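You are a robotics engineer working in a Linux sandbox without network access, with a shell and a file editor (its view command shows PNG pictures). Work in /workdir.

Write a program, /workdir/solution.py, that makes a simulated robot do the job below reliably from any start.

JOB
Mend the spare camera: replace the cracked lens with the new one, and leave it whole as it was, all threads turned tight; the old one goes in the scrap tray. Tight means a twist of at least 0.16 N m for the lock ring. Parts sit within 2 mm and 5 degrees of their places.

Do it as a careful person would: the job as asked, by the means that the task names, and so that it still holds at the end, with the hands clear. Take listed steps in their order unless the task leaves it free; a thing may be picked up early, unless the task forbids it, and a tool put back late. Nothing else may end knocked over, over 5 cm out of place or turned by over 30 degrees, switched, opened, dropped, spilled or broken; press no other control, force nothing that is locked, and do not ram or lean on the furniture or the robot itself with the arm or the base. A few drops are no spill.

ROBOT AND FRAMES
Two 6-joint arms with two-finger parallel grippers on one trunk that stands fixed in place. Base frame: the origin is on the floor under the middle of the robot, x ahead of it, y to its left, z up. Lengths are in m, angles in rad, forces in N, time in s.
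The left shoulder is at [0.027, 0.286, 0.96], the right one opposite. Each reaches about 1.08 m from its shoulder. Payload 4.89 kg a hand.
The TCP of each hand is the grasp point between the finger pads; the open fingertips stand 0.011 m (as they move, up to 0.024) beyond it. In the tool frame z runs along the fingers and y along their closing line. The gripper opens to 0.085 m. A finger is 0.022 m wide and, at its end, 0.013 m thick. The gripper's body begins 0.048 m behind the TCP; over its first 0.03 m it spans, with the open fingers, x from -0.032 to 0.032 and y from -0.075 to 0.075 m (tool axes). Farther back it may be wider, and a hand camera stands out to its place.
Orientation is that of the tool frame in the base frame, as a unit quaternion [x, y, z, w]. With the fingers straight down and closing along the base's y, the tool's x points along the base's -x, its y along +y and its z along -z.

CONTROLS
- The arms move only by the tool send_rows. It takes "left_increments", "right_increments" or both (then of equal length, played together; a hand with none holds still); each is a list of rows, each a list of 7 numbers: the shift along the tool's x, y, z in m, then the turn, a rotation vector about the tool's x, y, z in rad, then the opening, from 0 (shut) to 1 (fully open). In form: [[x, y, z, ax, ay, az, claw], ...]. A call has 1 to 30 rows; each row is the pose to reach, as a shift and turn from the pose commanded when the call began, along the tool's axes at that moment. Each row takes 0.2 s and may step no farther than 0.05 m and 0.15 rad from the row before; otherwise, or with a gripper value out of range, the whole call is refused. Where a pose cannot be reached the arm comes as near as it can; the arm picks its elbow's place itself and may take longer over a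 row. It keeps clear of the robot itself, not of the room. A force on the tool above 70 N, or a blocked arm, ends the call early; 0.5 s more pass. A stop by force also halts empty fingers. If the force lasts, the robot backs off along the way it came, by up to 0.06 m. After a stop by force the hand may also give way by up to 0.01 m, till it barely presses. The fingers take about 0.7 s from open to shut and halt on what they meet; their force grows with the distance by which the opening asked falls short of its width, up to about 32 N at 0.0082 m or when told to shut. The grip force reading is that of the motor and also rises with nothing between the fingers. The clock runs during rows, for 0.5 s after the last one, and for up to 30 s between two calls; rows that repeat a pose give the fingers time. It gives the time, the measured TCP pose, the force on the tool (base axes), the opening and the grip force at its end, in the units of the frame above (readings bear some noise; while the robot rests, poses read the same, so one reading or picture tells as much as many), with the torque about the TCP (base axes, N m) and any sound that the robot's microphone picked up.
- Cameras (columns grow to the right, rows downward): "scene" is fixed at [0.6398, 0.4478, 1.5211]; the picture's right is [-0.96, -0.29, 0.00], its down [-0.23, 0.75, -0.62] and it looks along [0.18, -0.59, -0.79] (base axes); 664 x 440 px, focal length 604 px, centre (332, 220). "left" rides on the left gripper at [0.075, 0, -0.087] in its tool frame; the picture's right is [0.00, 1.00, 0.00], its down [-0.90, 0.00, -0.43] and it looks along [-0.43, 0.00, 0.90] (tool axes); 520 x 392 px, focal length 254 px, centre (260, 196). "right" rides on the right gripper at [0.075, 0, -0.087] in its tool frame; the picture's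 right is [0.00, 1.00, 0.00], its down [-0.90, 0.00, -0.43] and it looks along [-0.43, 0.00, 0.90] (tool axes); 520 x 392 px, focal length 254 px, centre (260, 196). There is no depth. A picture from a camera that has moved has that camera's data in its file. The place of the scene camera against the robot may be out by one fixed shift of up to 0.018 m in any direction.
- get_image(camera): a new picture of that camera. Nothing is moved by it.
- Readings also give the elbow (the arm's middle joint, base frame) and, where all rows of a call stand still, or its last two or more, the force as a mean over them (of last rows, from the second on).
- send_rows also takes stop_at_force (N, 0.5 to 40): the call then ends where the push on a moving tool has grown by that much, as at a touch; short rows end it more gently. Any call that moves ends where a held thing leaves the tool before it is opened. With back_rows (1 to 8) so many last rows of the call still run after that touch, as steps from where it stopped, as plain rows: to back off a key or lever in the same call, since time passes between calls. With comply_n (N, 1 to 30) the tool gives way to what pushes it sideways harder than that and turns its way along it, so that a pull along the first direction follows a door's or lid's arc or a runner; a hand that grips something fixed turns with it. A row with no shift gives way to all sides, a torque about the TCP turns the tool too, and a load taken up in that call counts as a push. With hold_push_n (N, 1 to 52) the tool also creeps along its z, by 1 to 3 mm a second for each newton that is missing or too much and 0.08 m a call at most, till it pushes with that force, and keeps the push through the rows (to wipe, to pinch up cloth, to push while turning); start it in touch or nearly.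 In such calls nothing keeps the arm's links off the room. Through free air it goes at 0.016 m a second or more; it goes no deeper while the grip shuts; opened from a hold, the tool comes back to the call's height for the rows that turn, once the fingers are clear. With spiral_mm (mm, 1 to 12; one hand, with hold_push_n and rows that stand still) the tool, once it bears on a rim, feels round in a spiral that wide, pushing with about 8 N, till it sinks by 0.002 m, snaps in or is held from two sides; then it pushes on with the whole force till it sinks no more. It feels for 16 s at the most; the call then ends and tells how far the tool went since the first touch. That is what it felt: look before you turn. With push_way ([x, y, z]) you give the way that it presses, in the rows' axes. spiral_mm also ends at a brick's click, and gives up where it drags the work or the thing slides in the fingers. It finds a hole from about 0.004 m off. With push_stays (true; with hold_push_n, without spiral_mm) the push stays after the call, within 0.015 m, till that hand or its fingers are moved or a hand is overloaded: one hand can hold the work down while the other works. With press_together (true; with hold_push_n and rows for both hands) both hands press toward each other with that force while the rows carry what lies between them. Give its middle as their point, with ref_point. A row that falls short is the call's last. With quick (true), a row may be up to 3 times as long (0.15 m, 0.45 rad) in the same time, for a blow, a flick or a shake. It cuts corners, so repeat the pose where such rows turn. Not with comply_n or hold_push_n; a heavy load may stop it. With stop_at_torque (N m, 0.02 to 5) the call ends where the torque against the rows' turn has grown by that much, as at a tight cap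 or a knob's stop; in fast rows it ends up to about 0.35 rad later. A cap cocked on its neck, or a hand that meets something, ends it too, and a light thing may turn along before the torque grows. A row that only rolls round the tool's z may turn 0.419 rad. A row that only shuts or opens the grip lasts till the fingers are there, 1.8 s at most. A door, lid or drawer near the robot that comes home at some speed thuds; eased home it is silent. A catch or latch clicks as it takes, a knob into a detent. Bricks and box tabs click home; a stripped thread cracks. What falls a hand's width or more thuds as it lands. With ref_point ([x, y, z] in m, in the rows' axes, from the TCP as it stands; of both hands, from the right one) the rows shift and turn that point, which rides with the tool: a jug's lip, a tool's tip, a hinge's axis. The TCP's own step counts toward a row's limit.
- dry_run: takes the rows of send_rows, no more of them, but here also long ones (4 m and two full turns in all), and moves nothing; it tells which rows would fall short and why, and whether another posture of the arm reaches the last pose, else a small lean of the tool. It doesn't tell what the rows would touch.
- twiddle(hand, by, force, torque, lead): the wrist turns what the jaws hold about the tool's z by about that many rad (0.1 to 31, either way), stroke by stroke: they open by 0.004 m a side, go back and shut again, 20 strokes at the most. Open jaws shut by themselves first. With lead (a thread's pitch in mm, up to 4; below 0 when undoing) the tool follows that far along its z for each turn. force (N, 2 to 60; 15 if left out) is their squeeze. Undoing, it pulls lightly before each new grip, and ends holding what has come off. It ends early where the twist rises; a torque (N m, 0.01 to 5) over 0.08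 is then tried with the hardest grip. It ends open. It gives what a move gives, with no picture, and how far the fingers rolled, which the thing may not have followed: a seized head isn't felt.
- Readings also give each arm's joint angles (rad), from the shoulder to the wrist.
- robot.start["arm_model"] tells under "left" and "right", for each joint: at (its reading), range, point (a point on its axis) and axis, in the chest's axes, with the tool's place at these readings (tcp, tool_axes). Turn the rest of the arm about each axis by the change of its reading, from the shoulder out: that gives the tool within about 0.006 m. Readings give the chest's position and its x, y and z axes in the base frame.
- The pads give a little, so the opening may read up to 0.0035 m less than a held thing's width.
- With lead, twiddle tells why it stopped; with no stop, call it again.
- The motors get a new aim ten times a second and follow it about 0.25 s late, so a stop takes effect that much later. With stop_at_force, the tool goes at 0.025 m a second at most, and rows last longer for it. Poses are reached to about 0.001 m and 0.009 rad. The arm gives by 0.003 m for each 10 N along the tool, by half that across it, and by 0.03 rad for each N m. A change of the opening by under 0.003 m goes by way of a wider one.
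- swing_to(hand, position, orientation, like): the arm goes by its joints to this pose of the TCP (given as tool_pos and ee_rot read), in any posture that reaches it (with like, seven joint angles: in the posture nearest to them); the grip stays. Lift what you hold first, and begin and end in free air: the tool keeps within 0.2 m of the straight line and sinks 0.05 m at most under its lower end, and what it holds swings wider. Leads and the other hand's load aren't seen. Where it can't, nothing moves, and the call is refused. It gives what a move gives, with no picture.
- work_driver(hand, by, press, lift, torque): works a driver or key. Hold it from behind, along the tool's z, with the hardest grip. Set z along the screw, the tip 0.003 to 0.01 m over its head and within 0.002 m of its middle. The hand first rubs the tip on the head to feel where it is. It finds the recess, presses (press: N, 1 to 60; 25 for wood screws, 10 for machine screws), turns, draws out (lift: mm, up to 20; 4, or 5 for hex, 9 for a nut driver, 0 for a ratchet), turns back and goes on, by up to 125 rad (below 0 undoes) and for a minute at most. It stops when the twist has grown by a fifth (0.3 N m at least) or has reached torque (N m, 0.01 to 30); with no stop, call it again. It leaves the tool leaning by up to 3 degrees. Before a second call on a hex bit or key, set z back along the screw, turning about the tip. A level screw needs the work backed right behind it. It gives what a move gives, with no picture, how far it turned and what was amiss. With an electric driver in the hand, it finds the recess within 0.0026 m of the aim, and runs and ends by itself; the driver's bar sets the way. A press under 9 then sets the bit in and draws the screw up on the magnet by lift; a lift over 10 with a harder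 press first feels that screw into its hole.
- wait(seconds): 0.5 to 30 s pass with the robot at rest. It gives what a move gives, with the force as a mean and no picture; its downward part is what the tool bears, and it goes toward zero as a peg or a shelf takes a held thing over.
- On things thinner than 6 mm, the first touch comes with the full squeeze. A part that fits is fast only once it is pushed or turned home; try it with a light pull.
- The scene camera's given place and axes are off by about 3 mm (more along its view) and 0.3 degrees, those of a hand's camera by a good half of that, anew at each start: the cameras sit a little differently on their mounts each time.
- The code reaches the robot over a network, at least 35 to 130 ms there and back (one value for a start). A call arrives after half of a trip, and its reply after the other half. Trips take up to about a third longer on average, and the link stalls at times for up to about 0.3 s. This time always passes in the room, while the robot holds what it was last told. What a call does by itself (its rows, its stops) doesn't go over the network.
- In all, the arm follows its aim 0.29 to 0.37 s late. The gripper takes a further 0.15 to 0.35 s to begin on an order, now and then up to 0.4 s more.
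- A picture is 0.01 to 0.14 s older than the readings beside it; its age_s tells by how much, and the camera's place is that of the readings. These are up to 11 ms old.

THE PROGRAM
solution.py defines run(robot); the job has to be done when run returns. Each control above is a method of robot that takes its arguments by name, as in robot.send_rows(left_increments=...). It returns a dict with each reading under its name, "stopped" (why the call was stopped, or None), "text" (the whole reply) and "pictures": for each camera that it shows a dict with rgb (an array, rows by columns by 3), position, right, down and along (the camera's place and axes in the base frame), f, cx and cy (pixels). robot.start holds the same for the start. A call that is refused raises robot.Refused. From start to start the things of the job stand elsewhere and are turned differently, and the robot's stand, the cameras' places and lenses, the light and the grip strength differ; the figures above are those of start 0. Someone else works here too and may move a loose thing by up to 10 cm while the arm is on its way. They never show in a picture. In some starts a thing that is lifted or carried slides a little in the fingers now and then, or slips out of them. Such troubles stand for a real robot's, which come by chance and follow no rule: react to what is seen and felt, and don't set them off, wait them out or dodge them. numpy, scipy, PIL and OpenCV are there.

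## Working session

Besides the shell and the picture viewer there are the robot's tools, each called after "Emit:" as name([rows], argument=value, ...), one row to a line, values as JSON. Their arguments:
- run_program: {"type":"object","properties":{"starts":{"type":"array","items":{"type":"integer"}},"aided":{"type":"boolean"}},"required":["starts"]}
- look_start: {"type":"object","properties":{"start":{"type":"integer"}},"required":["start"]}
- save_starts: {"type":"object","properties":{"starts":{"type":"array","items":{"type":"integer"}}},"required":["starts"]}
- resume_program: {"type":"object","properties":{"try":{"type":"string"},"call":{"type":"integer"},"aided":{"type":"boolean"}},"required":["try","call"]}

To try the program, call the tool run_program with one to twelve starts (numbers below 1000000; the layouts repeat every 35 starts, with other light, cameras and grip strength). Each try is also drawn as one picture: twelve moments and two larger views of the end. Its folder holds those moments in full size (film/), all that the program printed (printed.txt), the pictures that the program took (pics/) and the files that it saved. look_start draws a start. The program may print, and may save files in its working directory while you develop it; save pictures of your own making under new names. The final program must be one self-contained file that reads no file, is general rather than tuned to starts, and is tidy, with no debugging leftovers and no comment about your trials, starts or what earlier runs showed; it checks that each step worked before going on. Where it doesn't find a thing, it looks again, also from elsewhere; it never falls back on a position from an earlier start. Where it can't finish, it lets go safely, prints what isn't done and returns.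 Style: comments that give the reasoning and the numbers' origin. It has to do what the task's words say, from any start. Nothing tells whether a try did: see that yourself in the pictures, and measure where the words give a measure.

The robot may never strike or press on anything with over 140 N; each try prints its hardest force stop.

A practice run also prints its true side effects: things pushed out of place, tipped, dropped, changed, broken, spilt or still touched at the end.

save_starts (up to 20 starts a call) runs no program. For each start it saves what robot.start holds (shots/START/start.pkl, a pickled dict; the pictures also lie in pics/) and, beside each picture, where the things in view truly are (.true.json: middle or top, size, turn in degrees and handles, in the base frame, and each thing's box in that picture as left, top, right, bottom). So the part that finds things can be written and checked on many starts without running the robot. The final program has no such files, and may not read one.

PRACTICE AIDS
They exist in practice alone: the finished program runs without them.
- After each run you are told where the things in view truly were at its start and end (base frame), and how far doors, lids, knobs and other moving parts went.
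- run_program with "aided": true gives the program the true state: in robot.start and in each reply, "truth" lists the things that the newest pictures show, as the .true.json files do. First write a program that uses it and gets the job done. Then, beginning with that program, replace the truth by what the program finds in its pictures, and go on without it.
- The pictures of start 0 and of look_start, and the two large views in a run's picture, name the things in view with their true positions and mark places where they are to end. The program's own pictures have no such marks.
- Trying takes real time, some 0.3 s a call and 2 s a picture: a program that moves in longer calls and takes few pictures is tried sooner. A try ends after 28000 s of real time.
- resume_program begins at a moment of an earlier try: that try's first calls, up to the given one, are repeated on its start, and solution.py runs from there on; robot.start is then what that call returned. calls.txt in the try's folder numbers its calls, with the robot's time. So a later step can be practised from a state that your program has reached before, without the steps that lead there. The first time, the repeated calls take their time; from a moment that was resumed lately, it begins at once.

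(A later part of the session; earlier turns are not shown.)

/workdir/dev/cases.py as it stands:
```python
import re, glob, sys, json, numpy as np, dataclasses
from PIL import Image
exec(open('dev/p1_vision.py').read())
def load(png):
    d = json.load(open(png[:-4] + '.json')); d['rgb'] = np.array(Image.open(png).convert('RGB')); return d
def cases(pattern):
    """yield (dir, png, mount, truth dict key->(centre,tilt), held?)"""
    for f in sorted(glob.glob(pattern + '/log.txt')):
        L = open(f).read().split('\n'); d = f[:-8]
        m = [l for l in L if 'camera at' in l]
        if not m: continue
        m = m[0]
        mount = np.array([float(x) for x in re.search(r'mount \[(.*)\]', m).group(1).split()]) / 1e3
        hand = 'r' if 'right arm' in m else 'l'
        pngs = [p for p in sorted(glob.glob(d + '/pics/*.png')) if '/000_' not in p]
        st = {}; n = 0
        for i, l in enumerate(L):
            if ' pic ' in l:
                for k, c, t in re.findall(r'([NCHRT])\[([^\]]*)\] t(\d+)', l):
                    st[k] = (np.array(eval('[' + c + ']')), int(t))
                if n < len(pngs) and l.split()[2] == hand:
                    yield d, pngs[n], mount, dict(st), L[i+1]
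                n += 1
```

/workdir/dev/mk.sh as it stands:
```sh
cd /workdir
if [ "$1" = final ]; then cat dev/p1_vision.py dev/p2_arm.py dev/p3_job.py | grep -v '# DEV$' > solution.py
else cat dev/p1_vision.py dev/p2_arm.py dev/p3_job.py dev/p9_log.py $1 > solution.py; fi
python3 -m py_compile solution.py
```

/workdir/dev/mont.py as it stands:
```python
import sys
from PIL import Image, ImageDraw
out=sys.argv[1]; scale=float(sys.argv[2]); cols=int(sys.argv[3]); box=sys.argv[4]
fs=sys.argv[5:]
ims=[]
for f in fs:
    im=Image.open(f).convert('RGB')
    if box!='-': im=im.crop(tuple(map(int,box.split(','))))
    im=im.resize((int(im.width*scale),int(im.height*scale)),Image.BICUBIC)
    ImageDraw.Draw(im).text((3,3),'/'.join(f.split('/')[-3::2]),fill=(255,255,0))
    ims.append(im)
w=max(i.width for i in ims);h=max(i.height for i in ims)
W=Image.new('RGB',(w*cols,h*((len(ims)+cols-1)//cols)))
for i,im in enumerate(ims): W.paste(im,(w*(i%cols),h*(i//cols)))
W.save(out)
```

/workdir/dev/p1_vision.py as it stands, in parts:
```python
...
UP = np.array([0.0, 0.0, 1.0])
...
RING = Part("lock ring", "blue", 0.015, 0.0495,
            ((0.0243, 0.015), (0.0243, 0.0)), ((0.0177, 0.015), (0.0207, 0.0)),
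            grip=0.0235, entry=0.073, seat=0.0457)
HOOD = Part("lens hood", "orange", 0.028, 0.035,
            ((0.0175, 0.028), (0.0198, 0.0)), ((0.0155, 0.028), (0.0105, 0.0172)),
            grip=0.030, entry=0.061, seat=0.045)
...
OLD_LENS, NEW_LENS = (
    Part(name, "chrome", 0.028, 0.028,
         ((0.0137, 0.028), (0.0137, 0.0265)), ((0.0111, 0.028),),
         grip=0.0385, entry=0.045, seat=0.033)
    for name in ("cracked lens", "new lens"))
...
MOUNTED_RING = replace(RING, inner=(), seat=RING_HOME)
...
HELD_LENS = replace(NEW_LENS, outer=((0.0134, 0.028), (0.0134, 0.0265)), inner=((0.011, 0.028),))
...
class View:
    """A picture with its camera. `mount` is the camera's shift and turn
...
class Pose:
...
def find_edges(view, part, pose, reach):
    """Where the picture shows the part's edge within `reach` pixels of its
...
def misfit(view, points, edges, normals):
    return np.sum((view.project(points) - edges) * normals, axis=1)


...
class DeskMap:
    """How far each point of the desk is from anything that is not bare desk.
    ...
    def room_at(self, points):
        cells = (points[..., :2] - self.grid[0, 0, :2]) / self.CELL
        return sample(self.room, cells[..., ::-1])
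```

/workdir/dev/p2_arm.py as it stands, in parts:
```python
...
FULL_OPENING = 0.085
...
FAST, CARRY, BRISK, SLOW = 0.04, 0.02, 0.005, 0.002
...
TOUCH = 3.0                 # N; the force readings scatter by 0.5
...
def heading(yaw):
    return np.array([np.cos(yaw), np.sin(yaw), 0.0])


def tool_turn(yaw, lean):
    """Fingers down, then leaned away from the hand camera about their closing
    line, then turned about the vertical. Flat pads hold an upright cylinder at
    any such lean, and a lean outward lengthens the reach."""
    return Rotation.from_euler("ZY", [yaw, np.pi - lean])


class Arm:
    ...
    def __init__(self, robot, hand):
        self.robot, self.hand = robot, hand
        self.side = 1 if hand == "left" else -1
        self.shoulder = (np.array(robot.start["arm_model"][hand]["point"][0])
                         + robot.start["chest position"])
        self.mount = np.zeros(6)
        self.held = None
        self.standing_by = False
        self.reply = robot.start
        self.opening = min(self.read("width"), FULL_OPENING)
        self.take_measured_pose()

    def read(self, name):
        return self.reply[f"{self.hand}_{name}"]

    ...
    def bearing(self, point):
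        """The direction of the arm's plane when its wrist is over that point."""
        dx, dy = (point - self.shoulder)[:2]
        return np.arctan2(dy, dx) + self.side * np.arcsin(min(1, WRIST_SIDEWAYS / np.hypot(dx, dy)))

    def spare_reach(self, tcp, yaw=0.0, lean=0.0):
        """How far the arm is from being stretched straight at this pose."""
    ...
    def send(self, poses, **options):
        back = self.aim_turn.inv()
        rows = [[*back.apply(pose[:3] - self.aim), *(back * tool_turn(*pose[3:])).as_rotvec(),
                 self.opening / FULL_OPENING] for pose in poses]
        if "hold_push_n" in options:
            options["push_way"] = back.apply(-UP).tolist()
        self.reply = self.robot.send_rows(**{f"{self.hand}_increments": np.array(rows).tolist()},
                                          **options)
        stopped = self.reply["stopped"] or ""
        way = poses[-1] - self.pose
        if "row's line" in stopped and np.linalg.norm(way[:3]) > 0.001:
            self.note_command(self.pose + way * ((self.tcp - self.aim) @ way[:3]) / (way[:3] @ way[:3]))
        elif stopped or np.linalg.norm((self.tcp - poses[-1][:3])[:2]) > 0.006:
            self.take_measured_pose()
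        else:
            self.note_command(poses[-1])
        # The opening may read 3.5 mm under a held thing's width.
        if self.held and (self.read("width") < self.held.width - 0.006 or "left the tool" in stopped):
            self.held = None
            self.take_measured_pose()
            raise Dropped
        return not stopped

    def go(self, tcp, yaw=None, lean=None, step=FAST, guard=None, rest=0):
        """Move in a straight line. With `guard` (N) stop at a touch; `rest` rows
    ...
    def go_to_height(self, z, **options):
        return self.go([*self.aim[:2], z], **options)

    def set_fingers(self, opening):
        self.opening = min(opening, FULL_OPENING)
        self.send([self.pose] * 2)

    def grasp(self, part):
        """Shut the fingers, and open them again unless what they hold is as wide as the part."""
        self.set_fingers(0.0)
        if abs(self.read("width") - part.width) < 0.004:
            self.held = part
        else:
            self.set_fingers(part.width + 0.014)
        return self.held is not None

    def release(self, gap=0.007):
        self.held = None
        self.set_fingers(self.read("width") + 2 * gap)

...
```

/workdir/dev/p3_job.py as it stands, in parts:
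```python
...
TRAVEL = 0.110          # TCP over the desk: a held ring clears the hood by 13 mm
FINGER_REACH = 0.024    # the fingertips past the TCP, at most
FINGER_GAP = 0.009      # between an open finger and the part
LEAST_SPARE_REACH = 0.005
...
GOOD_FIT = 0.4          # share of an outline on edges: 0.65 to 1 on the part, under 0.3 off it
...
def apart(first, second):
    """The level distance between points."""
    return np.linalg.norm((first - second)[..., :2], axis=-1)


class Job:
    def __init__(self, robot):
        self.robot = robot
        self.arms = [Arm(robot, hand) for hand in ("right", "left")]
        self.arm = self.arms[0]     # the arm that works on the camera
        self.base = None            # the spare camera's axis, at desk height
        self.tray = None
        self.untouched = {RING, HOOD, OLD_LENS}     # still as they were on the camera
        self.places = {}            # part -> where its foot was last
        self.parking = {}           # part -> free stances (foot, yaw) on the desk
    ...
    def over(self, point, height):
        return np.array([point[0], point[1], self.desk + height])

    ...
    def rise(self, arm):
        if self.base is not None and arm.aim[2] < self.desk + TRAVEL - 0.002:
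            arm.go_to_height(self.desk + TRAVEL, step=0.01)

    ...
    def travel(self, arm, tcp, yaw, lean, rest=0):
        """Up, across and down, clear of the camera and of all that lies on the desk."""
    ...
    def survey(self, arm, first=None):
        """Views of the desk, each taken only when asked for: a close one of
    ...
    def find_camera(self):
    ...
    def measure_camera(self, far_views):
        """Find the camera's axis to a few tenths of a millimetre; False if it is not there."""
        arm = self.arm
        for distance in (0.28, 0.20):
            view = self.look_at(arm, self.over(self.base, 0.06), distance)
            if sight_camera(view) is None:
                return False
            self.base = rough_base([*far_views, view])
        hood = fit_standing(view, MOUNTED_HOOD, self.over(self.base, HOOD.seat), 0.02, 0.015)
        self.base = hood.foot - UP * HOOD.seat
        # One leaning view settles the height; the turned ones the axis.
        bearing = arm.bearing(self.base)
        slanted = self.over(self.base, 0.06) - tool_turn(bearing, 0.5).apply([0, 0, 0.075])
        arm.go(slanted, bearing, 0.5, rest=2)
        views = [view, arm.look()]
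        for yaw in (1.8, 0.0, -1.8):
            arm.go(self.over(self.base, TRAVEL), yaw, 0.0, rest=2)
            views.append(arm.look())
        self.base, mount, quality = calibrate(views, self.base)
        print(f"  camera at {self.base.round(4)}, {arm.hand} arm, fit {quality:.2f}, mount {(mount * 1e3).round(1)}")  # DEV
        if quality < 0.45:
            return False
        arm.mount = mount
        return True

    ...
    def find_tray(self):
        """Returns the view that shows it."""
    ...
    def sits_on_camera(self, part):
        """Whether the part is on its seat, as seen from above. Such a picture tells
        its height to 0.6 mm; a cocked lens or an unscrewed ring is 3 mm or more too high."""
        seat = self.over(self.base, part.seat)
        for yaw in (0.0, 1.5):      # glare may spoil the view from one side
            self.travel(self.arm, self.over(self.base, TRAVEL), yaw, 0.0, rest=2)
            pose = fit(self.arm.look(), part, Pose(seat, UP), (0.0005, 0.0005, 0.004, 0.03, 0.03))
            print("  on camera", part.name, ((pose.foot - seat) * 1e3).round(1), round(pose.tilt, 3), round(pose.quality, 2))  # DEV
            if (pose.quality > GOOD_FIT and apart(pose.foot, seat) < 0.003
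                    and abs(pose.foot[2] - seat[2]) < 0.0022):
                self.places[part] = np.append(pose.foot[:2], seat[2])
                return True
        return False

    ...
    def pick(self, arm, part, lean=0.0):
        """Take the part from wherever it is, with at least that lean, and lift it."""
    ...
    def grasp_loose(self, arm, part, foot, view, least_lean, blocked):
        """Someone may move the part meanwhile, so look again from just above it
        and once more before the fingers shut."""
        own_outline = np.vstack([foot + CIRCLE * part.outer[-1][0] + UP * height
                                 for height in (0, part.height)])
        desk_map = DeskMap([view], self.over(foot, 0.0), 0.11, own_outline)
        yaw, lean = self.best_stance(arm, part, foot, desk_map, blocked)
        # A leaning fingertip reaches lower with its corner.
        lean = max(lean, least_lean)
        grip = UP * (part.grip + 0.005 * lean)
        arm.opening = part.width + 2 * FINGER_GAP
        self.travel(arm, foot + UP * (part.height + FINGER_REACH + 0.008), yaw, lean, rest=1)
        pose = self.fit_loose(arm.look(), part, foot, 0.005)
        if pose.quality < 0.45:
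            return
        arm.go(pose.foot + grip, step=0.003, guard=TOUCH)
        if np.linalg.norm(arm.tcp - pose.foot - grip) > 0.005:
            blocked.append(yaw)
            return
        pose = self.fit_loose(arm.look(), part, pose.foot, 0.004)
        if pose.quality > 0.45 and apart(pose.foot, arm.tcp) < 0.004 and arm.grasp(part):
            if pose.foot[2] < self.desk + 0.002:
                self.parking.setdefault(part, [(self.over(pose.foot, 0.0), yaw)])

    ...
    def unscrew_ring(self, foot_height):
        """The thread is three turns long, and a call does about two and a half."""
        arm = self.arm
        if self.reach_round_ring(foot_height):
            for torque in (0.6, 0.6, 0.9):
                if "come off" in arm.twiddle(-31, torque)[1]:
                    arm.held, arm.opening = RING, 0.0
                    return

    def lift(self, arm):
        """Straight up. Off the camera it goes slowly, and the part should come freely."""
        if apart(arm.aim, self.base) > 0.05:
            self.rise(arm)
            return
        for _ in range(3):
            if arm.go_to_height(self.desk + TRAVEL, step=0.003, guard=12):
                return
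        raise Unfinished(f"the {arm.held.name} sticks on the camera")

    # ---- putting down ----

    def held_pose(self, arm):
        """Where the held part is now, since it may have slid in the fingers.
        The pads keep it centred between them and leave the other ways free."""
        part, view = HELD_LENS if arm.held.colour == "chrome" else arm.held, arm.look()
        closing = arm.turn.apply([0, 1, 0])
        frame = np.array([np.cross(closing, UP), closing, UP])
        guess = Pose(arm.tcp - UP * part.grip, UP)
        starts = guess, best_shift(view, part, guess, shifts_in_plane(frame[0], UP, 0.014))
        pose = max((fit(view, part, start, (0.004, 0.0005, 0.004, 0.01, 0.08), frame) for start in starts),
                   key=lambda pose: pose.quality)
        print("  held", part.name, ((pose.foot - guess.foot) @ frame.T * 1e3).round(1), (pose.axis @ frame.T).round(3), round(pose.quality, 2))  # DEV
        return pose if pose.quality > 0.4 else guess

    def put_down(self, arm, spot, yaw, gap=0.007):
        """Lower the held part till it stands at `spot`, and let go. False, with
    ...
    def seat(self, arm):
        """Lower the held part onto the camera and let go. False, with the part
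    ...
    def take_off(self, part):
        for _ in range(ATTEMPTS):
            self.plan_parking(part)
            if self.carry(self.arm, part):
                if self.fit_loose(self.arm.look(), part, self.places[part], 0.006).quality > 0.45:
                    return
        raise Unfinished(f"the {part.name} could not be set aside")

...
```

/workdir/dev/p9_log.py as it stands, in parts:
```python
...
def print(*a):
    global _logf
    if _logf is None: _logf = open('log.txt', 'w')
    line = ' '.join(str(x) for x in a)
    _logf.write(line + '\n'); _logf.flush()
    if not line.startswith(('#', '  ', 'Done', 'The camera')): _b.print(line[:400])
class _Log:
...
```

View /workdir/dev/m.png

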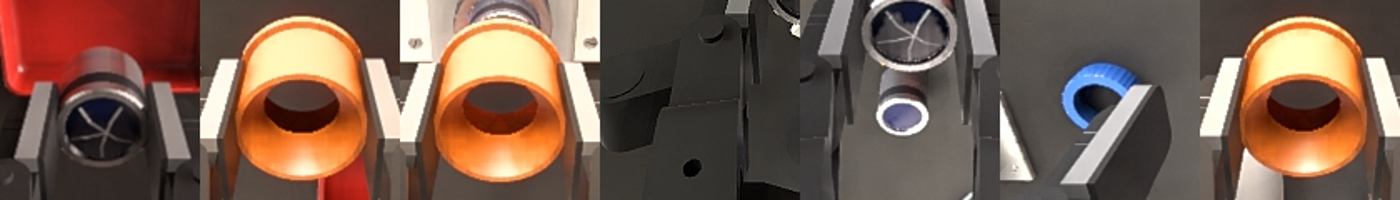

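```bash
cd /workdir && cp dev/p1_vision.py /tmp/p1_before.py && cat > dev/x.py <<'E'
exec(open('dev/cases.py').read())
import collections
def fit2(view, part, guess, slack, sw, frame=np.eye(3)):
    slack = np.asarray(slack, float)
    def pose_at(values):
        change = values[:5] * slack
        return guess.moved(change[:3] @ frame, change[3:] @ frame[:2])
    values = np.zeros(6)
    for reach in (4, 2.5, 1.5):
        start = pose_at(values)
        points, edges, normals, total = find_edges(view, part, start, reach)
        if len(points) < 15: return Pose(guess.foot, guess.axis)
        def errors(trial):
            pose = pose_at(trial)
            turn = Rotation.from_rotvec(np.cross(start.axis, pose.axis))
            moved = pose.foot + turn.apply(points - start.foot)
            return np.concatenate([misfit(view, moved, edges, normals)+sw*trial[5], 0.6 * trial])
        result = least_squares(errors, values, loss="soft_l1", f_scale=0.5, max_nfev=15)
        values = result.x
    pose = pose_at(values); pose.quality = np.sum(np.abs(result.fun[:-6]) < 1.0) / total; pose.sw=values[5]*sw
    return pose
P={'N':NEW_LENS,'H':HOOD,'R':RING}
g=collections.defaultdict(list)
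for d,png,mount,st,nxt in list(cases('runs/020_*'))+list(cases('runs/021_*'))+list(cases('runs/014_*')):
    if not nxt.startswith(('  held','  on cam')) or 'cracked' in nxt: continue
    k=[k for k,p in P.items() if p.name in nxt][0]; part=P[k]
    foot=st[k][0]-UP*part.height/2
    if foot[2]<0.77 or st[k][1]>1: continue
    v=View(load(png),mount,228); kind=nxt.split()[0]
    for sw in (0,0.3):
        if kind=='held': q=fit2(v,HELD_LENS if k=='N' else part,Pose(foot,UP),(0.004,0.004,0.004,0.03,0.03),sw)
        else: q=fit2(v,MOUNTED_RING if k=='R' else part,Pose(foot,UP),(0.0005,0.0005,0.004,0.03,0.03),sw)
        if q.quality>0.3: g[(kind,k,sw)].append((*((q.foot-foot)*1e3),q.sw))
np.set_printoptions(linewidth=200,suppress=True)
for k in sorted(g): a=np.array(g[k]); print(k,len(a),a.mean(0).round(2),a.std(0).round(2),np.abs(a).max(0).round(1))
E
python3 dev/x.py
```

```text
('held', 'H', 0) 37 [ 0.36  0.05 -1.59  0.  ] [0.9 0.4 0.9 0. ] [3.3 0.8 3.8 0. ]
('held', 'H', 0.3) 37 [ 0.44  0.05 -1.67  0.03] [0.94 0.39 0.98 0.15] [3.6 0.8 4.2 0.4]
('held', 'N', 0) 18 [ 0.65 -0.03 -1.12  0.  ] [0.61 0.37 0.54 0.  ] [1.9 0.7 1.9 0. ]
('held', 'N', 0.3) 18 [ 0.62  0.01 -1.03 -0.18] [0.63 0.35 0.52 0.1 ] [1.9 0.6 1.9 0.3]
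('held', 'R', 0) 39 [ 0.35 -0.15 -1.5   0.  ] [0.54 0.45 0.65 0.  ] [1.7 0.9 2.6 0. ]
('held', 'R', 0.3) 39 [ 0.09 -0.14 -1.16 -0.13] [0.51 0.46 0.69 0.1 ] [1.3 0.9 2.3 0.3]
('on', 'H', 0) 26 [ 0.27 -0.14 -1.49  0.  ] [0.47 0.29 0.56 0.  ] [1.4 0.7 2.5 0. ]
('on', 'H', 0.3) 26 [ 0.42 -0.15 -1.58  0.12] [0.49 0.29 0.59 0.11] [1.8 0.7 2.8 0.3]
('on', 'N', 0) 18 [-0.15 -0.1  -0.53  0.  ] [0.46 0.29 0.6  0.  ] [1.1 0.7 1.5 0. ]
('on', 'N', 0.3) 18 [-0.18 -0.12 -0.57  0.04] [0.43 0.27 0.62 0.09] [1.1 0.7 1.5 0.2]
('on', 'R', 0) 42 [-0.03 -0.24 -0.7   0.  ] [0.29 0.23 0.56 0.  ] [0.7 0.6 1.7 0. ]
('on', 'R', 0.3) 42 [-0.01 -0.25 -0.74  0.01] [0.15 0.23 0.75 0.09] [0.3 0.6 2.2 0.2]
```

```bash
cd /workdir && python3 - <<'E'
p='dev/p3_job.py'; s=open(p).read()
s=s.replace('''            if (pose.quality > GOOD_FIT and apart(pose.foot, seat) < 0.003
                    and abs(pose.foot[2] - seat[2]) < 0.0022):''','''            if (pose.quality > GOOD_FIT and apart(pose.foot, seat) < 0.003 and pose.tilt < 0.09
                    and -0.004 < pose.foot[2] - seat[2] < 0.002):''')
s=s.replace("if pose.quality < 0.45:\n            return\n","if pose.quality < GOOD_FIT:\n            return\n")
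s=s.replace("if pose.quality > 0.45 and apart","if pose.quality > GOOD_FIT and apart")
s=s.replace("pose if pose.quality > 0.4 else guess","pose if pose.quality > GOOD_FIT else guess")
s=s.replace("0.006).quality > 0.45:","0.006).quality > GOOD_FIT:")
s=s.replace("        if quality < 0.45:","        if quality < GOOD_FIT:")
s=s.replace('''print("  held", part.name,''','''print("  held", arm.held.name,''')
open(p,'w').write(s)
E
grep -n "0\.45" dev/p3_job.py; bash dev/mk.sh
cat > dev/sum.sh <<'E'
# one line a try: calibration, counts of retries
for f in /workdir/runs/$1_start*/log.txt; do
 echo "$(basename $(dirname $f)) z$(grep -o 'camera at .*fit [0-9.]*' $f | sed 's/camera at \[ *//; s/ arm, fit//' | awk '{print $3,$4,$5,$6}' | tr -d '],') held$(grep -c '^  held' $f) poses$(grep -c '^  poses' $f) lips$(grep -c '^  lip' $f) sp$(grep -c 'sp3' $f) oncam:$(grep '^  on camera' $f | sed 's/.*\[//; s/\]//' | awk '{printf "%s/%s ",$3,$5}')"
done
E
bash dev/sum.sh 021
```

```text
99:                arm.go(arm.shoulder + [0.55, -0.20 * arm.side, 0.12], -arm.side * yaw, 0.45, rest=1)
021_start35 z0.7494 right 0.83  held6 poses4 lips4 sp2 oncam:-0.8/0.9 -0.8/1.0 -0.3/0.68 -0.1/0.64 
021_start36 z0.7501 right 0.80  held6 poses4 lips3 sp0 oncam:0.2/0.83 -0.8/1.0 -0.3/0.69 -0./0.65 
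021_start37 z0.7491 right 0.81  held6 poses4 lips3 sp2 oncam:0.3/0.88 -1./0.99 0.1/0.7 0.4/0.66 
021_start38 z0.7491 right 0.82  held6 poses5 lips4 sp1 oncam:-0.1/0.92 -0.8/1.0 -0.6/0.68 -0.3/0.65 
021_start39 z0.7497 right 0.86  held6 poses5 lips4 sp1 oncam:-0.6/0.9 -1.4/1.0 -0.5/0.69 -0./0.65 
021_start40 z0.7491 right 0.78  held6 poses4 lips3 sp0 oncam:-0.7/0.81 -1.1/0.96 -0.5/0.69 -0.3/0.65 
021_start41 z0.7488 right 0.63  held13 poses16 lips26 sp1 oncam:0.2/0.84 -1.2/0.92 -0.2/0.38 -0.6/0.74 -0.3/0.38 -0.5/0.74 -0.2/0.42 -0.8/0.71 -0.1/0.41 -1.2/0.71 0./0.38 -0.8/0.64 0.1/0.36 -0.5/0.75 -0.3/0.38 -0.7/0.7 -0./0.38 -0.9/0.68 
021_start42 z0.7487 right 0.86  held6 poses4 lips4 sp1 oncam:0./0.88 -0.5/0.98 -0.2/0.7 -0.1/0.66 
021_start43 z0.7486 right 0.77  held6 poses5 lips4 sp1 oncam:0.5/0.88 -1.2/0.99 0.1/0.69 -0.1/0.61 
021_start44 z0.7496 right 0.82  held6 poses5 lips4 sp0 oncam:-0.3/0.88 -1.5/0.99 -0.4/0.68 -0.6/0.64 
021_start45 z0.7506 right 0.80  held6 poses4 lips3 sp1 oncam:-0.5/0.89 -1./0.97 -0.7/0.66 -0.7/0.64 
021_start46 z0.7497 right 0.86  held7 poses5 lips3 sp0 oncam:0.3/0.91 -0.7/0.97 -0.2/0.69 -0.3/0.66 
```

Emit:
run_program(starts=[41,47,48,49,50,51,52,53,54,55,56,57], aided=true)

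```text
start 41: the program ran to its end; ended at 504 s after 175 calls; force stops 0; side effects: none; picture: runs/022_start41/film.png
truly, at the start (base frame, m): new lens middle [0.927, -0.235, 0.764], turned -6.0 degrees; lens hood middle [0.88, -0.14, 0.809], turned -90.0 degrees; lock ring middle [0.88, -0.14, 0.799], turned -90.0 degrees; cracked lens middle [0.88, -0.14, 0.797], turned -90.0 degrees; scrap tray top [0.91, 0.03, 0.754], turned -90.0 degrees
truly, at the end (base frame, m): new lens middle [0.88, -0.14, 0.797], turned 27.0 degrees; lens hood middle [0.88, -0.14, 0.809], turned -92.0 degrees; lock ring middle [0.88, -0.14, 0.799], turned -97.0 degrees; cracked lens middle [0.906, 0.03, 0.768], turned -89.0 degrees; scrap tray top [0.91, 0.03, 0.754], turned -90.0 degrees

start 47: the program ran to its end; ended at 438 s after 139 calls; force stops 0; side effects: none; picture: runs/022_start47/film.png
truly, at the start (base frame, m): new lens middle [0.839, -0.238, 0.764], turned 113.0 degrees; lens hood middle [0.83, -0.14, 0.809], turned -90.0 degrees; lock ring middle [0.83, -0.14, 0.799], turned -90.0 degrees; cracked lens middle [0.83, -0.14, 0.797], turned -90.0 degrees; scrap tray top [0.863, -0.046, 0.757], turned 20.0 degrees
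truly, at the end (base frame, m): new lens middle [0.83, -0.14, 0.797], turned 65.0 degrees; lens hood middle [0.83, -0.14, 0.809], turned -90.0 degrees; lock ring middle [0.83, -0.14, 0.799], turned -90.0 degrees; cracked lens middle [0.865, -0.045, 0.771], turned -161.0 degrees; scrap tray top [0.863, -0.046, 0.757], turned 20.0 degrees

start 48: the program ran to its end; ended at 493 s after 189 calls; force stops 0; side effects: none; picture: runs/022_start48/film.png
truly, at the start (base frame, m): new lens middle [0.762, -0.134, 0.764], turned -28.0 degrees; lens hood middle [0.78, -0.04, 0.809], turned -90.0 degrees; lock ring middle [0.78, -0.04, 0.799], turned -90.0 degrees; cracked lens middle [0.78, -0.04, 0.797], turned -90.0 degrees; scrap tray top [0.769, 0.053, 0.757], turned 171.0 degrees; scrap tray middle [0.769, 0.054, 0.764], turned 171.0 degrees
truly, at the end (base frame, m): new lens middle [0.78, -0.04, 0.797], turned -77.0 degrees; lens hood middle [0.78, -0.04, 0.809], turned -55.0 degrees; lock ring middle [0.78, -0.04, 0.799], turned -88.0 degrees; cracked lens middle [0.772, 0.052, 0.771], turned -17.0 degrees; scrap tray top [0.769, 0.053, 0.757], turned 171.0 degrees
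The lens hood slipped out of the fingers.

start 49: the program ran to its end; ended at 451 s after 145 calls; force stops 0; side effects: none; picture: runs/022_start49/film.png
truly, at the start (base frame, m): new lens middle [0.933, -0.211, 0.764], turned -67.0 degrees; lens hood middle [0.83, -0.14, 0.809], turned -90.0 degrees; lock ring middle [0.83, -0.14, 0.799], turned -90.0 degrees; cracked lens middle [0.83, -0.14, 0.797], turned -90.0 degrees; scrap tray top [0.86, 0.03, 0.754], turned -90.0 degrees; scrap tray middle [0.86, 0.03, 0.761], turned -90.0 degrees
truly, at the end (base frame, m): new lens middle [0.83, -0.14, 0.797], turned -37.0 degrees; lens hood middle [0.83, -0.14, 0.809], turned -90.0 degrees; lock ring middle [0.83, -0.14, 0.799], turned 90.0 degrees; cracked lens middle [0.857, 0.03, 0.768], turned -101.0 degrees; scrap tray top [0.86, 0.03, 0.754], turned -90.0 degrees

start 50: the program ran to its end; ended at 469 s after 150 calls; force stops 0; side effects: none; picture: runs/022_start50/film.png
truly, at the start (base frame, m): new lens middle [0.852, -0.154, 0.764], turned -80.0 degrees; lens hood middle [0.88, -0.04, 0.809], turned -90.0 degrees; lock ring middle [0.88, -0.04, 0.799], turned -90.0 degrees; cracked lens middle [0.88, -0.04, 0.797], turned -90.0 degrees; scrap tray top [0.91, 0.13, 0.754], turned -90.0 degrees; scrap tray middle [0.91, 0.13, 0.761], turned -90.0 degrees
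truly, at the end (base frame, m): new lens middle [0.88, -0.04, 0.797], turned -83.0 degrees; lens hood middle [0.88, -0.04, 0.809], turned -90.0 degrees; lock ring middle [0.88, -0.04, 0.799], turned -89.0 degrees; cracked lens middle [0.911, 0.132, 0.768], turned -69.0 degrees; scrap tray top [0.91, 0.13, 0.754], turned -90.0 degrees

start 51: the program ran to its end; ended at 281 s after 105 calls; force stops 0; side effects: none; picture: runs/022_start51/film.png
truly, at the start (base frame, m): new lens middle [0.72, -0.224, 0.764], turned -149.0 degrees; lens hood middle [0.73, -0.09, 0.809], turned -90.0 degrees; lock ring middle [0.73, -0.09, 0.799], turned -90.0 degrees; cracked lens middle [0.73, -0.09, 0.797], turned -90.0 degrees; scrap tray top [0.76, 0.08, 0.754], turned -90.0 degrees; scrap tray middle [0.76, 0.08, 0.761], turned -90.0 degrees
truly, at the end (base frame, m): new lens middle [0.726, -0.242, 0.764], turned 151.0 degrees; lens hood middle [0.639, -0.189, 0.764], turned -91.0 degrees; lock ring middle [0.65, 0.029, 0.757], turned -85.0 degrees; cracked lens middle [0.76, 0.082, 0.768], turned -79.0 degrees; scrap tray top [0.76, 0.08, 0.754], turned -90.0 degrees
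The new lens slipped out of the fingers.
Stopped: the new lens was not found. Not done: put in the new lens; put the hood back; put the lock ring back; tighten the lock ring; see that the cracked lens is still in the tray

start 52: the program ran to its end; ended at 431 s after 145 calls; force stops 0; side effects: none; picture: runs/022_start52/film.png
truly, at the start (base frame, m): new lens middle [0.84, -0.314, 0.764], turned -169.0 degrees; lens hood middle [0.83, -0.09, 0.809], turned -90.0 degrees; lock ring middle [0.83, -0.09, 0.799], turned -90.0 degrees; cracked lens middle [0.83, -0.09, 0.797], turned -90.0 degrees; scrap tray top [0.86, 0.08, 0.754], turned -90.0 degrees
truly, at the end (base frame, m): new lens middle [0.83, -0.09, 0.797], turned -170.0 degrees; lens hood middle [0.83, -0.09, 0.809], turned -93.0 degrees; lock ring middle [0.83, -0.09, 0.799], turned -83.0 degrees; cracked lens middle [0.859, 0.081, 0.768], turned -84.0 degrees; scrap tray top [0.86, 0.08, 0.754], turned -90.0 degrees

start 53: the program ran to its end; ended at 468 s after 157 calls; force stops 0; side effects: none; picture: runs/022_start53/film.png
truly, at the start (base frame, m): new lens middle [0.862, -0.282, 0.764], turned 131.0 degrees; lens hood middle [0.83, -0.14, 0.809], turned -90.0 degrees; lock ring middle [0.83, -0.14, 0.799], turned -90.0 degrees; cracked lens middle [0.83, -0.14, 0.797], turned -90.0 degrees; scrap tray top [0.86, 0.03, 0.754], turned -90.0 degrees; computer mouse middle [1.02, -0.315, 0.769], turned -82.0 degrees; scrap tray middle [0.86, 0.03, 0.761], turned -90.0 degrees
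truly, at the end (base frame, m): new lens middle [0.83, -0.14, 0.797], turned 134.0 degrees; lens hood middle [0.83, -0.14, 0.809], turned -90.0 degrees; lock ring middle [0.83, -0.14, 0.799], turned -89.0 degrees; cracked lens middle [0.861, 0.03, 0.768], turned -174.0 degrees; scrap tray top [0.86, 0.03, 0.754], turned -90.0 degrees
The cracked lens slipped out of the fingers.

start 54: the program ran to its end; ended at 451 s after 145 calls; force stops 0; side effects: none; picture: runs/022_start54/film.png
truly, at the start (base frame, m): new lens middle [0.894, -0.174, 0.764], turned -29.0 degrees; lens hood middle [0.88, -0.04, 0.809], turned -90.0 degrees; lock ring middle [0.88, -0.04, 0.799], turned -90.0 degrees; cracked lens middle [0.88, -0.04, 0.797], turned -90.0 degrees; scrap tray top [0.91, 0.13, 0.754], turned -90.0 degrees; scrap tray middle [0.91, 0.13, 0.761], turned -90.0 degrees
truly, at the end (base frame, m): new lens middle [0.88, -0.04, 0.797], turned -26.0 degrees; lens hood middle [0.88, -0.04, 0.809], turned -88.0 degrees; lock ring middle [0.88, -0.04, 0.799], turned -103.0 degrees; cracked lens middle [0.906, 0.133, 0.768], turned -68.0 degrees; scrap tray top [0.91, 0.13, 0.754], turned -90.0 degrees

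start 55: the program ran to its end; ended at 447 s after 145 calls; force stops 0; side effects: none; picture: runs/022_start55/film.png
truly, at the start (base frame, m): new lens middle [0.873, -0.267, 0.764], turned -22.0 degrees; lens hood middle [0.83, -0.04, 0.809], turned -90.0 degrees; lock ring middle [0.83, -0.04, 0.799], turned -90.0 degrees; cracked lens middle [0.83, -0.04, 0.797], turned -90.0 degrees; scrap tray top [0.86, 0.13, 0.754], turned -90.0 degrees; scrap tray middle [0.86, 0.13, 0.761], turned -90.0 degrees
truly, at the end (base frame, m): new lens middle [0.83, -0.04, 0.797], turned -28.0 degrees; lens hood middle [0.83, -0.04, 0.809], turned -90.0 degrees; lock ring middle [0.83, -0.04, 0.799], turned -75.0 degrees; cracked lens middle [0.862, 0.128, 0.768], turned -96.0 degrees; scrap tray top [0.86, 0.13, 0.754], turned -90.0 degrees

start 56: the program ran to its end; ended at 449 s after 142 calls; force stops 0; side effects: none; picture: runs/022_start56/film.png
truly, at the start (base frame, m): new lens middle [0.946, -0.192, 0.764], turned -82.0 degrees; lens hood middle [0.88, -0.04, 0.809], turned -90.0 degrees; lock ring middle [0.88, -0.04, 0.799], turned -90.0 degrees; cracked lens middle [0.88, -0.04, 0.797], turned -90.0 degrees; scrap tray top [0.91, 0.13, 0.754], turned -90.0 degrees
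truly, at the end (base frame, m): new lens middle [0.88, -0.04, 0.797], turned -63.0 degrees; lens hood middle [0.88, -0.04, 0.809], turned -89.0 degrees; lock ring middle [0.88, -0.04, 0.799], turned -56.0 degrees; cracked lens middle [0.907, 0.132, 0.768], turned -69.0 degrees; scrap tray top [0.91, 0.13, 0.754], turned -90.0 degrees

start 57: the program ran to its end; ended at 446 s after 148 calls; force stops 0; side effects: none; picture: runs/022_start57/film.png
truly, at the start (base frame, m): new lens middle [0.802, -0.372, 0.764], turned -57.0 degrees; lens hood middle [0.78, -0.14, 0.809], turned -90.0 degrees; lock ring middle [0.78, -0.14, 0.799], turned -90.0 degrees; cracked lens middle [0.78, -0.14, 0.797], turned -90.0 degrees; scrap tray top [0.691, -0.119, 0.757], turned -127.0 degrees; scrap tray middle [0.691, -0.119, 0.764], turned -127.0 degrees
truly, at the end (base frame, m): new lens middle [0.78, -0.14, 0.797], turned -53.0 degrees; lens hood middle [0.78, -0.14, 0.809], turned -90.0 degrees; lock ring middle [0.78, -0.14, 0.799], turned -51.0 degrees; cracked lens middle [0.693, -0.116, 0.771], turned -122.0 degrees; scrap tray top [0.691, -0.119, 0.757], turned -127.0 degrees; scrap tray middle [0.691, -0.119, 0.764], turned -127.0 degrees
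```

```bash
cd /workdir && for s in 51 48 53; do echo == $s; grep -B4 -A12 "slipped" runs/022_start$s/log.txt | cut -c1-190; done; ls runs/022_start51/pics/*png | tail -9
```

```text
== 51
#81 pic r N[0.73,-0.09,0.829] t1 y-170.0 rel[0.3,0.0,-29.8]
  held new lens [ 0.8  0.1 -7. ] [-0.023  0.002  1.   ] 0.86
#82 se r t241 729.7,-89.9,859.1 F1,0,-1 w27.5 sf12 
#83 se r t244 720.3,-223.5,858.4 F-1,0,1 w0.0  row 8: the held thing left the tool; the commanded pose is now the measured one
The new lens slipped out of the fingers.
#84 wa r t246 720.3,-223.4,858.3 F-1,1,0 w0.0 seconds2 
#85 se r t248 730.2,-90.3,859.6 F-0,0,-0 w0.0  
#86 pic r N[0.726,-0.242,0.764] t180 y151.0
  on camera new lens [-0.1  0.  -4.9] 0.034 0.18
#87 se r t252 729.7,-89.7,859.3 F0,0,-1 w0.0  
#88 pic r 
  on camera new lens [ 0.  -0.2 -2.9] 0.03 0.15
#89 se r t255 753.1,-224.1,908.2 F0,0,-0 w84.9  
#90 pic r 
#91 se r t257 753.8,-89.9,956.7 F-1,-1,0 w84.9  
#92 pic r 
#93 se r t260 647.1,-143.7,958.0 F-1,-0,0 w84.9  
== 48
#49 se r t179 850.4,-161.5,860.5 F1,1,-0 w35.5  
#50 pic r H[0.85,-0.161,0.845] t0 y-89.0 rel[-0.4,0.5,-15.5]
  held lens hood [-0.2 -0.  -1.2] [0.022 0.002 1.   ] 0.85
#51 se r t181 850.6,-162.0,826.9 F0,0,-0 w0.0 sf3.0 row 9: the held thing left the tool; the commanded pose is now the measured one
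The lens hood slipped out of the fingers.
#52 wa r t184 850.5,-162.0,826.8 F1,-0,-1 w0.0 seconds2 
#53 se r t185 850.5,-161.9,860.1 F0,-1,-0 w0.0  
#54 se r t187 805.0,-40.2,958.8 F-0,0,1 w85.4  
#55 pic r H[0.853,-0.151,0.764] t0 y-63.0
#56 se r t189 697.0,-95.4,958.4 F1,1,-0 w85.4  
#57 pic r 
#58 se r t191 883.3,-163.9,909.6 F-0,-1,-1 w85.4  
#59 pic r 
  poses lens hood [([0.8543, -0.1506, 0.7501], 0.99)]
#60 se r t192 853.5,-150.7,860.5 F0,0,0 w53.1  
#61 se r t195 853.8,-151.6,809.8 F1,1,1 w53.1 sf6.0 
#62 pic r H[0.907,-0.132,0.764] t0 y-62.0
== 53
#60 se r t200 830.7,-140.0,821.0 F0,-0,-1 w45.9 sf3.0 
#61 se r t202 830.7,-140.0,821.0 F-0,-0,-2 w27.4  
#62 se r t205 830.1,-140.1,859.5 F0,-0,1 w27.4 sf12 
#63 se r t208 857.0,7.3,861.2 F0,1,0 w0.0  row 10: the held thing left the tool; the commanded pose is now the measured one
The cracked lens slipped out of the fingers.
#64 wa r t210 857.9,5.7,860.1 F-1,0,1 w0.0 seconds2 
#65 se r t212 870.3,33.0,910.6 F1,0,1 w85.2  
#66 pic r C[0.846,-0.049,0.764] t0 y-97.0
#67 se r t213 865.1,9.1,910.8 F-0,0,-0 w85.2  
#68 pic r 
#69 se r t215 871.4,-44.4,909.9 F0,-0,0 w85.2  
#70 pic r 
  poses cracked lens [([0.8461, -0.0494, 0.7497], 1.0)]
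#71 se r t218 847.3,-50.8,858.7 F-0,-0,-1 w46.2  
#72 se r t221 846.9,-51.0,809.1 F0,1,-0 w46.2 sf6.0 
#73 pic r 
#74 se r t224 847.0,-51.0,787.7 F-0,1,0 w46.2 sf3.0 
runs/022_start51/pics/105_right.png
runs/022_start51/pics/107_right.png
runs/022_start51/pics/109_right.png
runs/022_start51/pics/112_right.png
runs/022_start51/pics/114_right.png
runs/022_start51/pics/116_right.png
runs/022_start51/pics/118_right.png
runs/022_start51/pics/120_scene.png
runs/022_start51/pics/122_right.png
```

```bash
cd /workdir && for s in 5 9 11 16 17 18; do ls runs/019_start$s/pics/*_right.png | tail -1; done > /tmp/l.txt; cat /tmp/l.txt; python3 dev/mont.py dev/m.png 1 3 - $(cat /tmp/l.txt) runs/022_start51/pics/107_right.png runs/022_start51/pics/109_right.png runs/022_start51/pics/112_right.png; cat dev/t11.py; python3 - <<'E'
import pickle,glob
s=pickle.load(open(glob.glob('shots/*/start.pkl')[0],'rb'))
print(s['arm_model']['right']['range'],s['arm_model']['left']['range'])
E
```

```text
runs/019_start5/pics/170_right.png
runs/019_start9/pics/175_right.png
runs/019_start11/pics/172_right.png
runs/019_start16/pics/170_right.png
runs/019_start17/pics/138_right.png
runs/019_start18/pics/139_right.png

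def run(robot):
    robot = _Log(robot)
    job = Job(robot)
    job.find_camera(); arm = job.arm
    rng = np.random.default_rng(int(job.base[0] * 1e6))
    def drop(spot, near=False):
        part = arm.held
        a = rng.uniform(0, 6.28); d = np.array([np.cos(a), np.sin(a), 0])
        if near:
            job.travel(arm, job.over(job.base + d * rng.uniform(0.004, 0.035), TRAVEL), 0.0, 0.0)
            arm.held = None; arm.set_fingers(0.085)
        else:
            job.travel(arm, job.over(spot - d * 0.06, TRAVEL), 0.0, 0.0)
            arm.held = None
            rows = []
            for i in range(5):
                arm.opening = 0.0 if i < 1 else 0.085
                rows.append(arm.row(arm.aim + d * 0.02 * (i + 1), arm.aim_turn))
            arm.send(rows); arm.take_measured_pose()
        robot.wait(seconds=3)
        p, y, l = arm.vantage(job.base if near else spot, 0.33)
        arm.go(p, y, l, rest=1)
        rep = robot.get_image(camera=arm.hand)
        t = [x for x in rep['truth'] if x['name'] == part.name]
        if not t:
            t = [x for x in robot.get_image(camera='scene')['truth'] if x['name'] == part.name]
        ref = job.base if near else spot
        print('DROP', part.name, 'near' if near else '', (np.round((np.array(t[0]['centre']) - ref) * 1e3).tolist(), t[0]['tilt']) if t else None)
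        if t: job.last_seen[part.name] = np.array(t[0]['centre'])
        return t and t[0]['tilt'] < 5 and t[0]['centre'][2] < 0.768
    for part in (RING, HOOD, OLD_LENS):
        spots = job.free_spots(part)
        if part is RING: job.unscrew_ring(); job.draw_off(arm)
        else: job.pick_from_camera(arm, part)
        for i in range(3):
            if not drop(spots[0][0], near=i == 2): break
            if i < 2:
                try: job.pick_from_desk(arm, part)
                except Exception as e: print('ERR', e); break
        else:
            continue
        if i == 2 and part is RING and np.linalg.norm(job.last_seen[part.name][:2] - job.base[:2]) < 0.03: break
[[-2.96706, 2.96706], [-1.65806, 1.95477], [0.0, 0.0], [0.03491, 2.86234], [-1.15192, 4.76475], [-2.96706, 2.96706], [-3.05433, 3.05433]] [[-2.96706, 2.96706], [-1.65806, 1.95477], [0.0, 0.0], [0.03491, 2.86234], [-1.15192, 4.76475], [-2.96706, 2.96706], [-3.05433, 3.05433]]
```

View /workdir/dev/m.png

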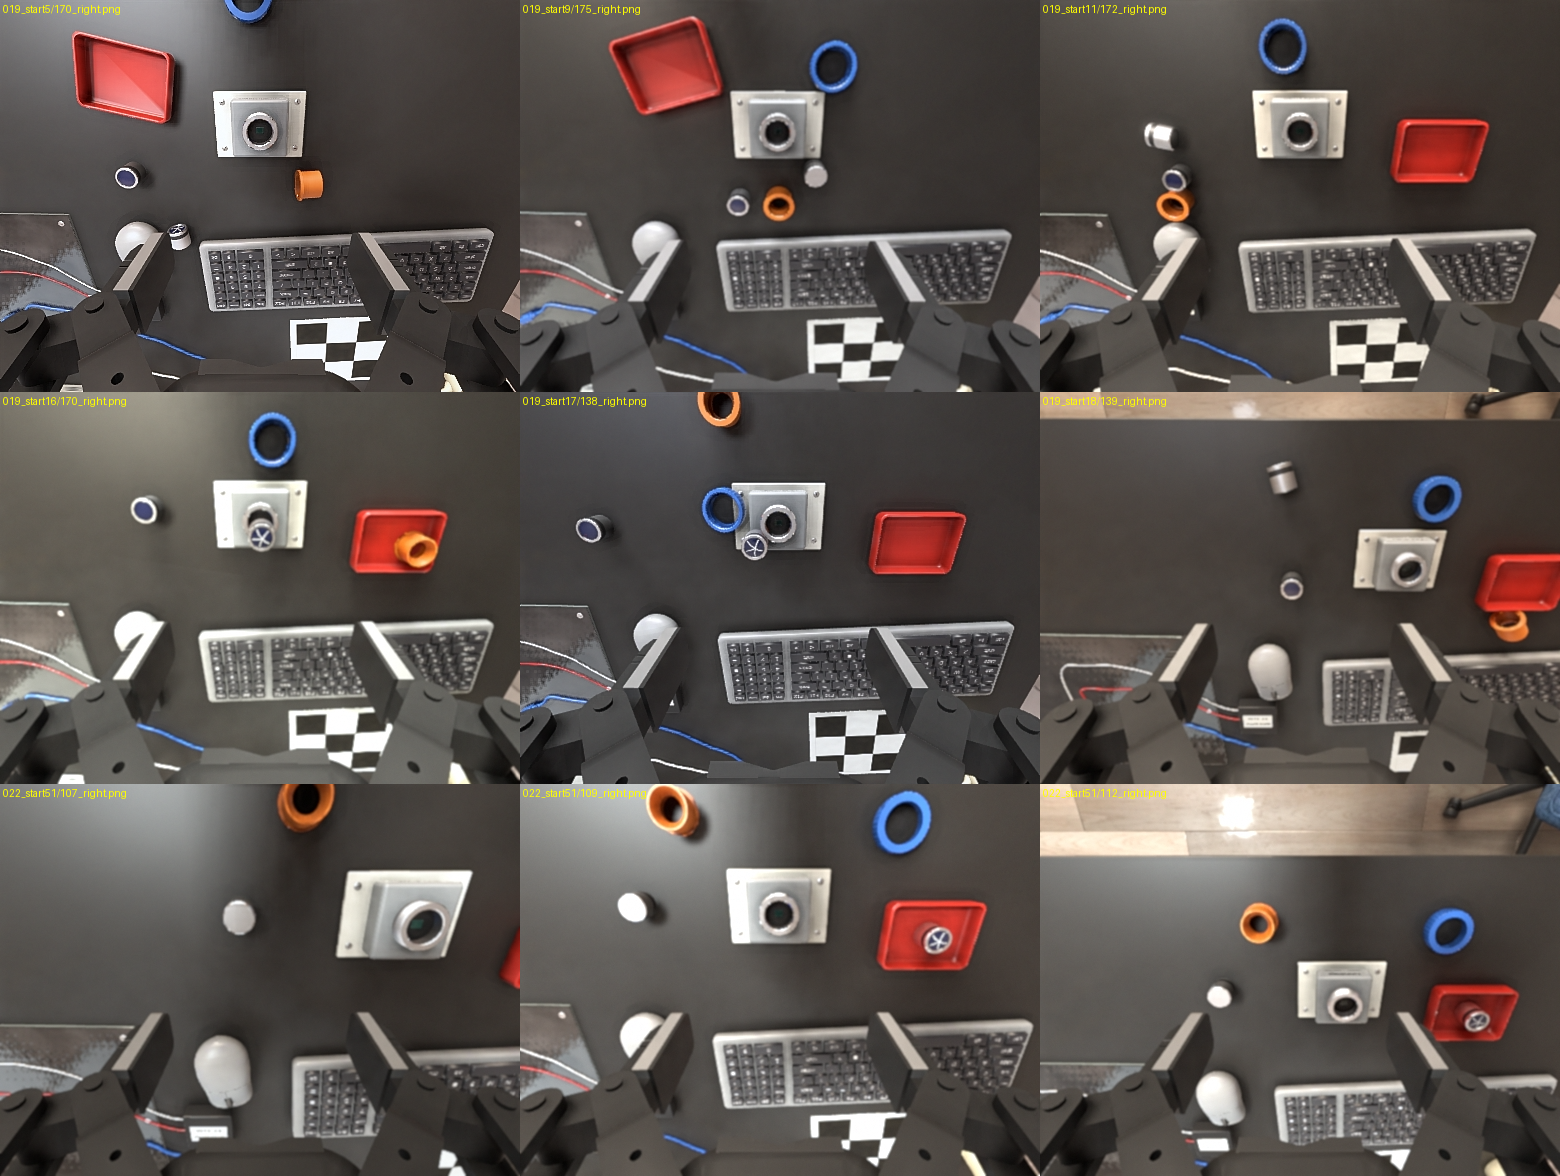

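```bash
cd /workdir && cp dev/p1_vision.py dev/p2_arm.py dev/p3_job.py dev/old/ && python3 - <<'E'
p='dev/p2_arm.py'; s=open(p).read()
s=s.replace("""        self.held = None
        self.standing_by = False
""","""        self.held, self.least_width = None, 0.0
        self.standing_by = False
""")
s=s.replace("""        # The opening may read 3.5 mm under a held thing's width.
        if self.held and (self.read("width") < self.held.width - 0.006 or "left the tool" in stopped):""","""        if self.held and (self.read("width") < self.least_width or "left the tool" in stopped):""")
a=s.index("    def grasp(self, part):"); b=s.index("    def release(self")
s=s[:a]+'''    def hold(self, part, width):
        """The opening may read 3.5 mm under a held thing's width; 6 mm under, it is gone."""
        self.held, self.opening, self.least_width = part, 0.0, width - 0.006

    def grasp(self, part, any_way=False):
        """Shut the fingers, and open them again unless what they hold is as wide as the part."""
        opening = self.opening
        self.set_fingers(0.0)
        least, most = part.width, part.width
        if any_way:
            least, most = min(part.width, part.height), np.hypot(part.width, part.height)
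        if least - 0.004 < self.read("width") < most + 0.004:
            self.hold(part, least)
        else:
            self.set_fingers(opening)
        return self.held is not None

'''+s[b:]
open(p,'w').write(s)
p='dev/p3_job.py'; s=open(p).read()
s=s.replace("                    arm.held, arm.opening = RING, 0.0\n","                    arm.hold(RING, RING.width)\n")
s=s.replace("    # ---- putting down ----\n",'''    # ---- a part that has fallen over ----

    def free_points(self, arm, room_wanted, least_room, least_distance):
        """Reachable points of bare desk, the best first: roomy, and near the camera."""
        desk_map = DeskMap(islice(self.survey(arm), 2), self.base, 0.30)
        points = desk_map.grid[::3, ::3].reshape(-1, 3)
        room, distance = desk_map.room_at(points), apart(points, self.base)
        order = np.argsort(distance + 4 * np.clip(room_wanted - room, 0, None))
        return desk_map, (points[i] for i in order
                          if room[i] > least_room and distance[i] > least_distance
                          and arm.spare_reach(self.over(points[i], TRAVEL)) > 0.015)

    def take_fallen(self, arm, part, middle, yaw, lean, held_at):
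        """Grasp the part so that its middle is at `held_at` in the tool's frame, and lift it."""
        arm.opening = np.hypot(part.width, part.height) + 2 * FINGER_GAP
        tcp = middle - tool_turn(yaw, lean).apply(held_at)
        if self.travel(arm, tcp + UP * 0.035, yaw, lean) and not arm.go(tcp, step=0.003, guard=TOUCH):
            arm.go_to_height(arm.tcp[2] + 0.004, step=SLOW)
        if arm.tcp[2] < tcp[2] + 0.012 and arm.grasp(part, any_way=True):
            self.lift(arm)
        return arm.held is not None

    def let_down(self, arm, spot, yaw, lean, held_at):
        """Lower the part over the spot till it or the fingertips touch, and let go."""
        tcp = spot - tool_turn(yaw, lean).apply(held_at)
        if self.travel(arm, tcp + UP * 0.035, yaw, lean):
            arm.go(tcp, step=SLOW, guard=TOUCH)
        self.places[arm.held] = spot
        arm.release(0.005)
        self.rise(arm)

    # ---- putting down ----
''')
s=s.replace('''class Job:
''','''def pad_point(*stances):
    """Where between the pads (tool frame) to hold a part's middle, so that the
    fingertips' lowest corner stays 3 mm off the desk at each (lean, height of
    the middle). Two leans must differ by a right angle."""
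    point = np.zeros(3)
    for lean, height in stances:
        up = tool_turn(0.0, lean).inv().apply(UP)
        corner = FINGER_REACH * up[2] - FINGER_WIDTH / 2 * abs(up[0])
        point += up * (corner + min(height, 0.015) - 0.003)
    return point


class Job:
''')
s=s.replace("FINGER_GAP = 0.009 ","FINGER_WIDTH = 0.022\nFINGER_GAP = 0.009 ")
open(p,'w').write(s)
E
cat > dev/t12.py <<'E'

def run(robot):
    robot = _Log(robot)
    job = Job(robot); job.find_camera(); arm = job.arm; job.find_tray()
    def truth(part):
        rep = robot.get_image(camera=arm.hand)
        t = [x for x in rep['truth'] if x['name'] == part.name]
        return (np.array(t[0]['centre']), t[0]['tilt']) if t else (None, None)
    def shots(part, spot, tag):
        for k, (yaw, back, h) in enumerate(((0.0, 0.075, 0.11), (0.0, 0.0, 0.11), (1.5, 0.03, 0.11))):
            arm.opening = FULL_OPENING
            job.travel(arm, job.over(spot + back * heading(yaw), h), yaw, 0.0, rest=2)
            c, t = truth(part); print('  SHOT', part.name, tag, k, c, t)
        print('STATE', part.name, tag, ((c - spot) * 1e3).round(), t)
        return c
    for part in (RING, HOOD, OLD_LENS):
        spot = next(job.free_points(arm, 0.10, 0.06, 0.14)[1])
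        job.pick(arm, part); job.put_down(arm, spot, 0.0)
        yaw = -arm.side * 1.57 + arm.bearing(spot) * 0
        flat, side = part.height / 2, part.width / 2
        for i in range(4):
            c = shots(part, spot, i)
            h1, h2 = (flat, side) if i % 2 == 0 else (side, flat)
            q = pad_point((0.61, h1), (0.61 - np.pi / 2, h2))
            try:
                if job.take_fallen(arm, part, c, yaw, 0.61, q):
                    job.let_down(arm, spot, yaw, 0.61 - np.pi / 2, q)
                else: print('NOGRASP')
            except Dropped: print('DROPPED')
        shots(part, spot, 4)
        try: job.take_off(part)
        except Unfinished as e: print('ERR', e)
E
bash dev/mk.sh dev/t12.py
```

```text
(no output)
```

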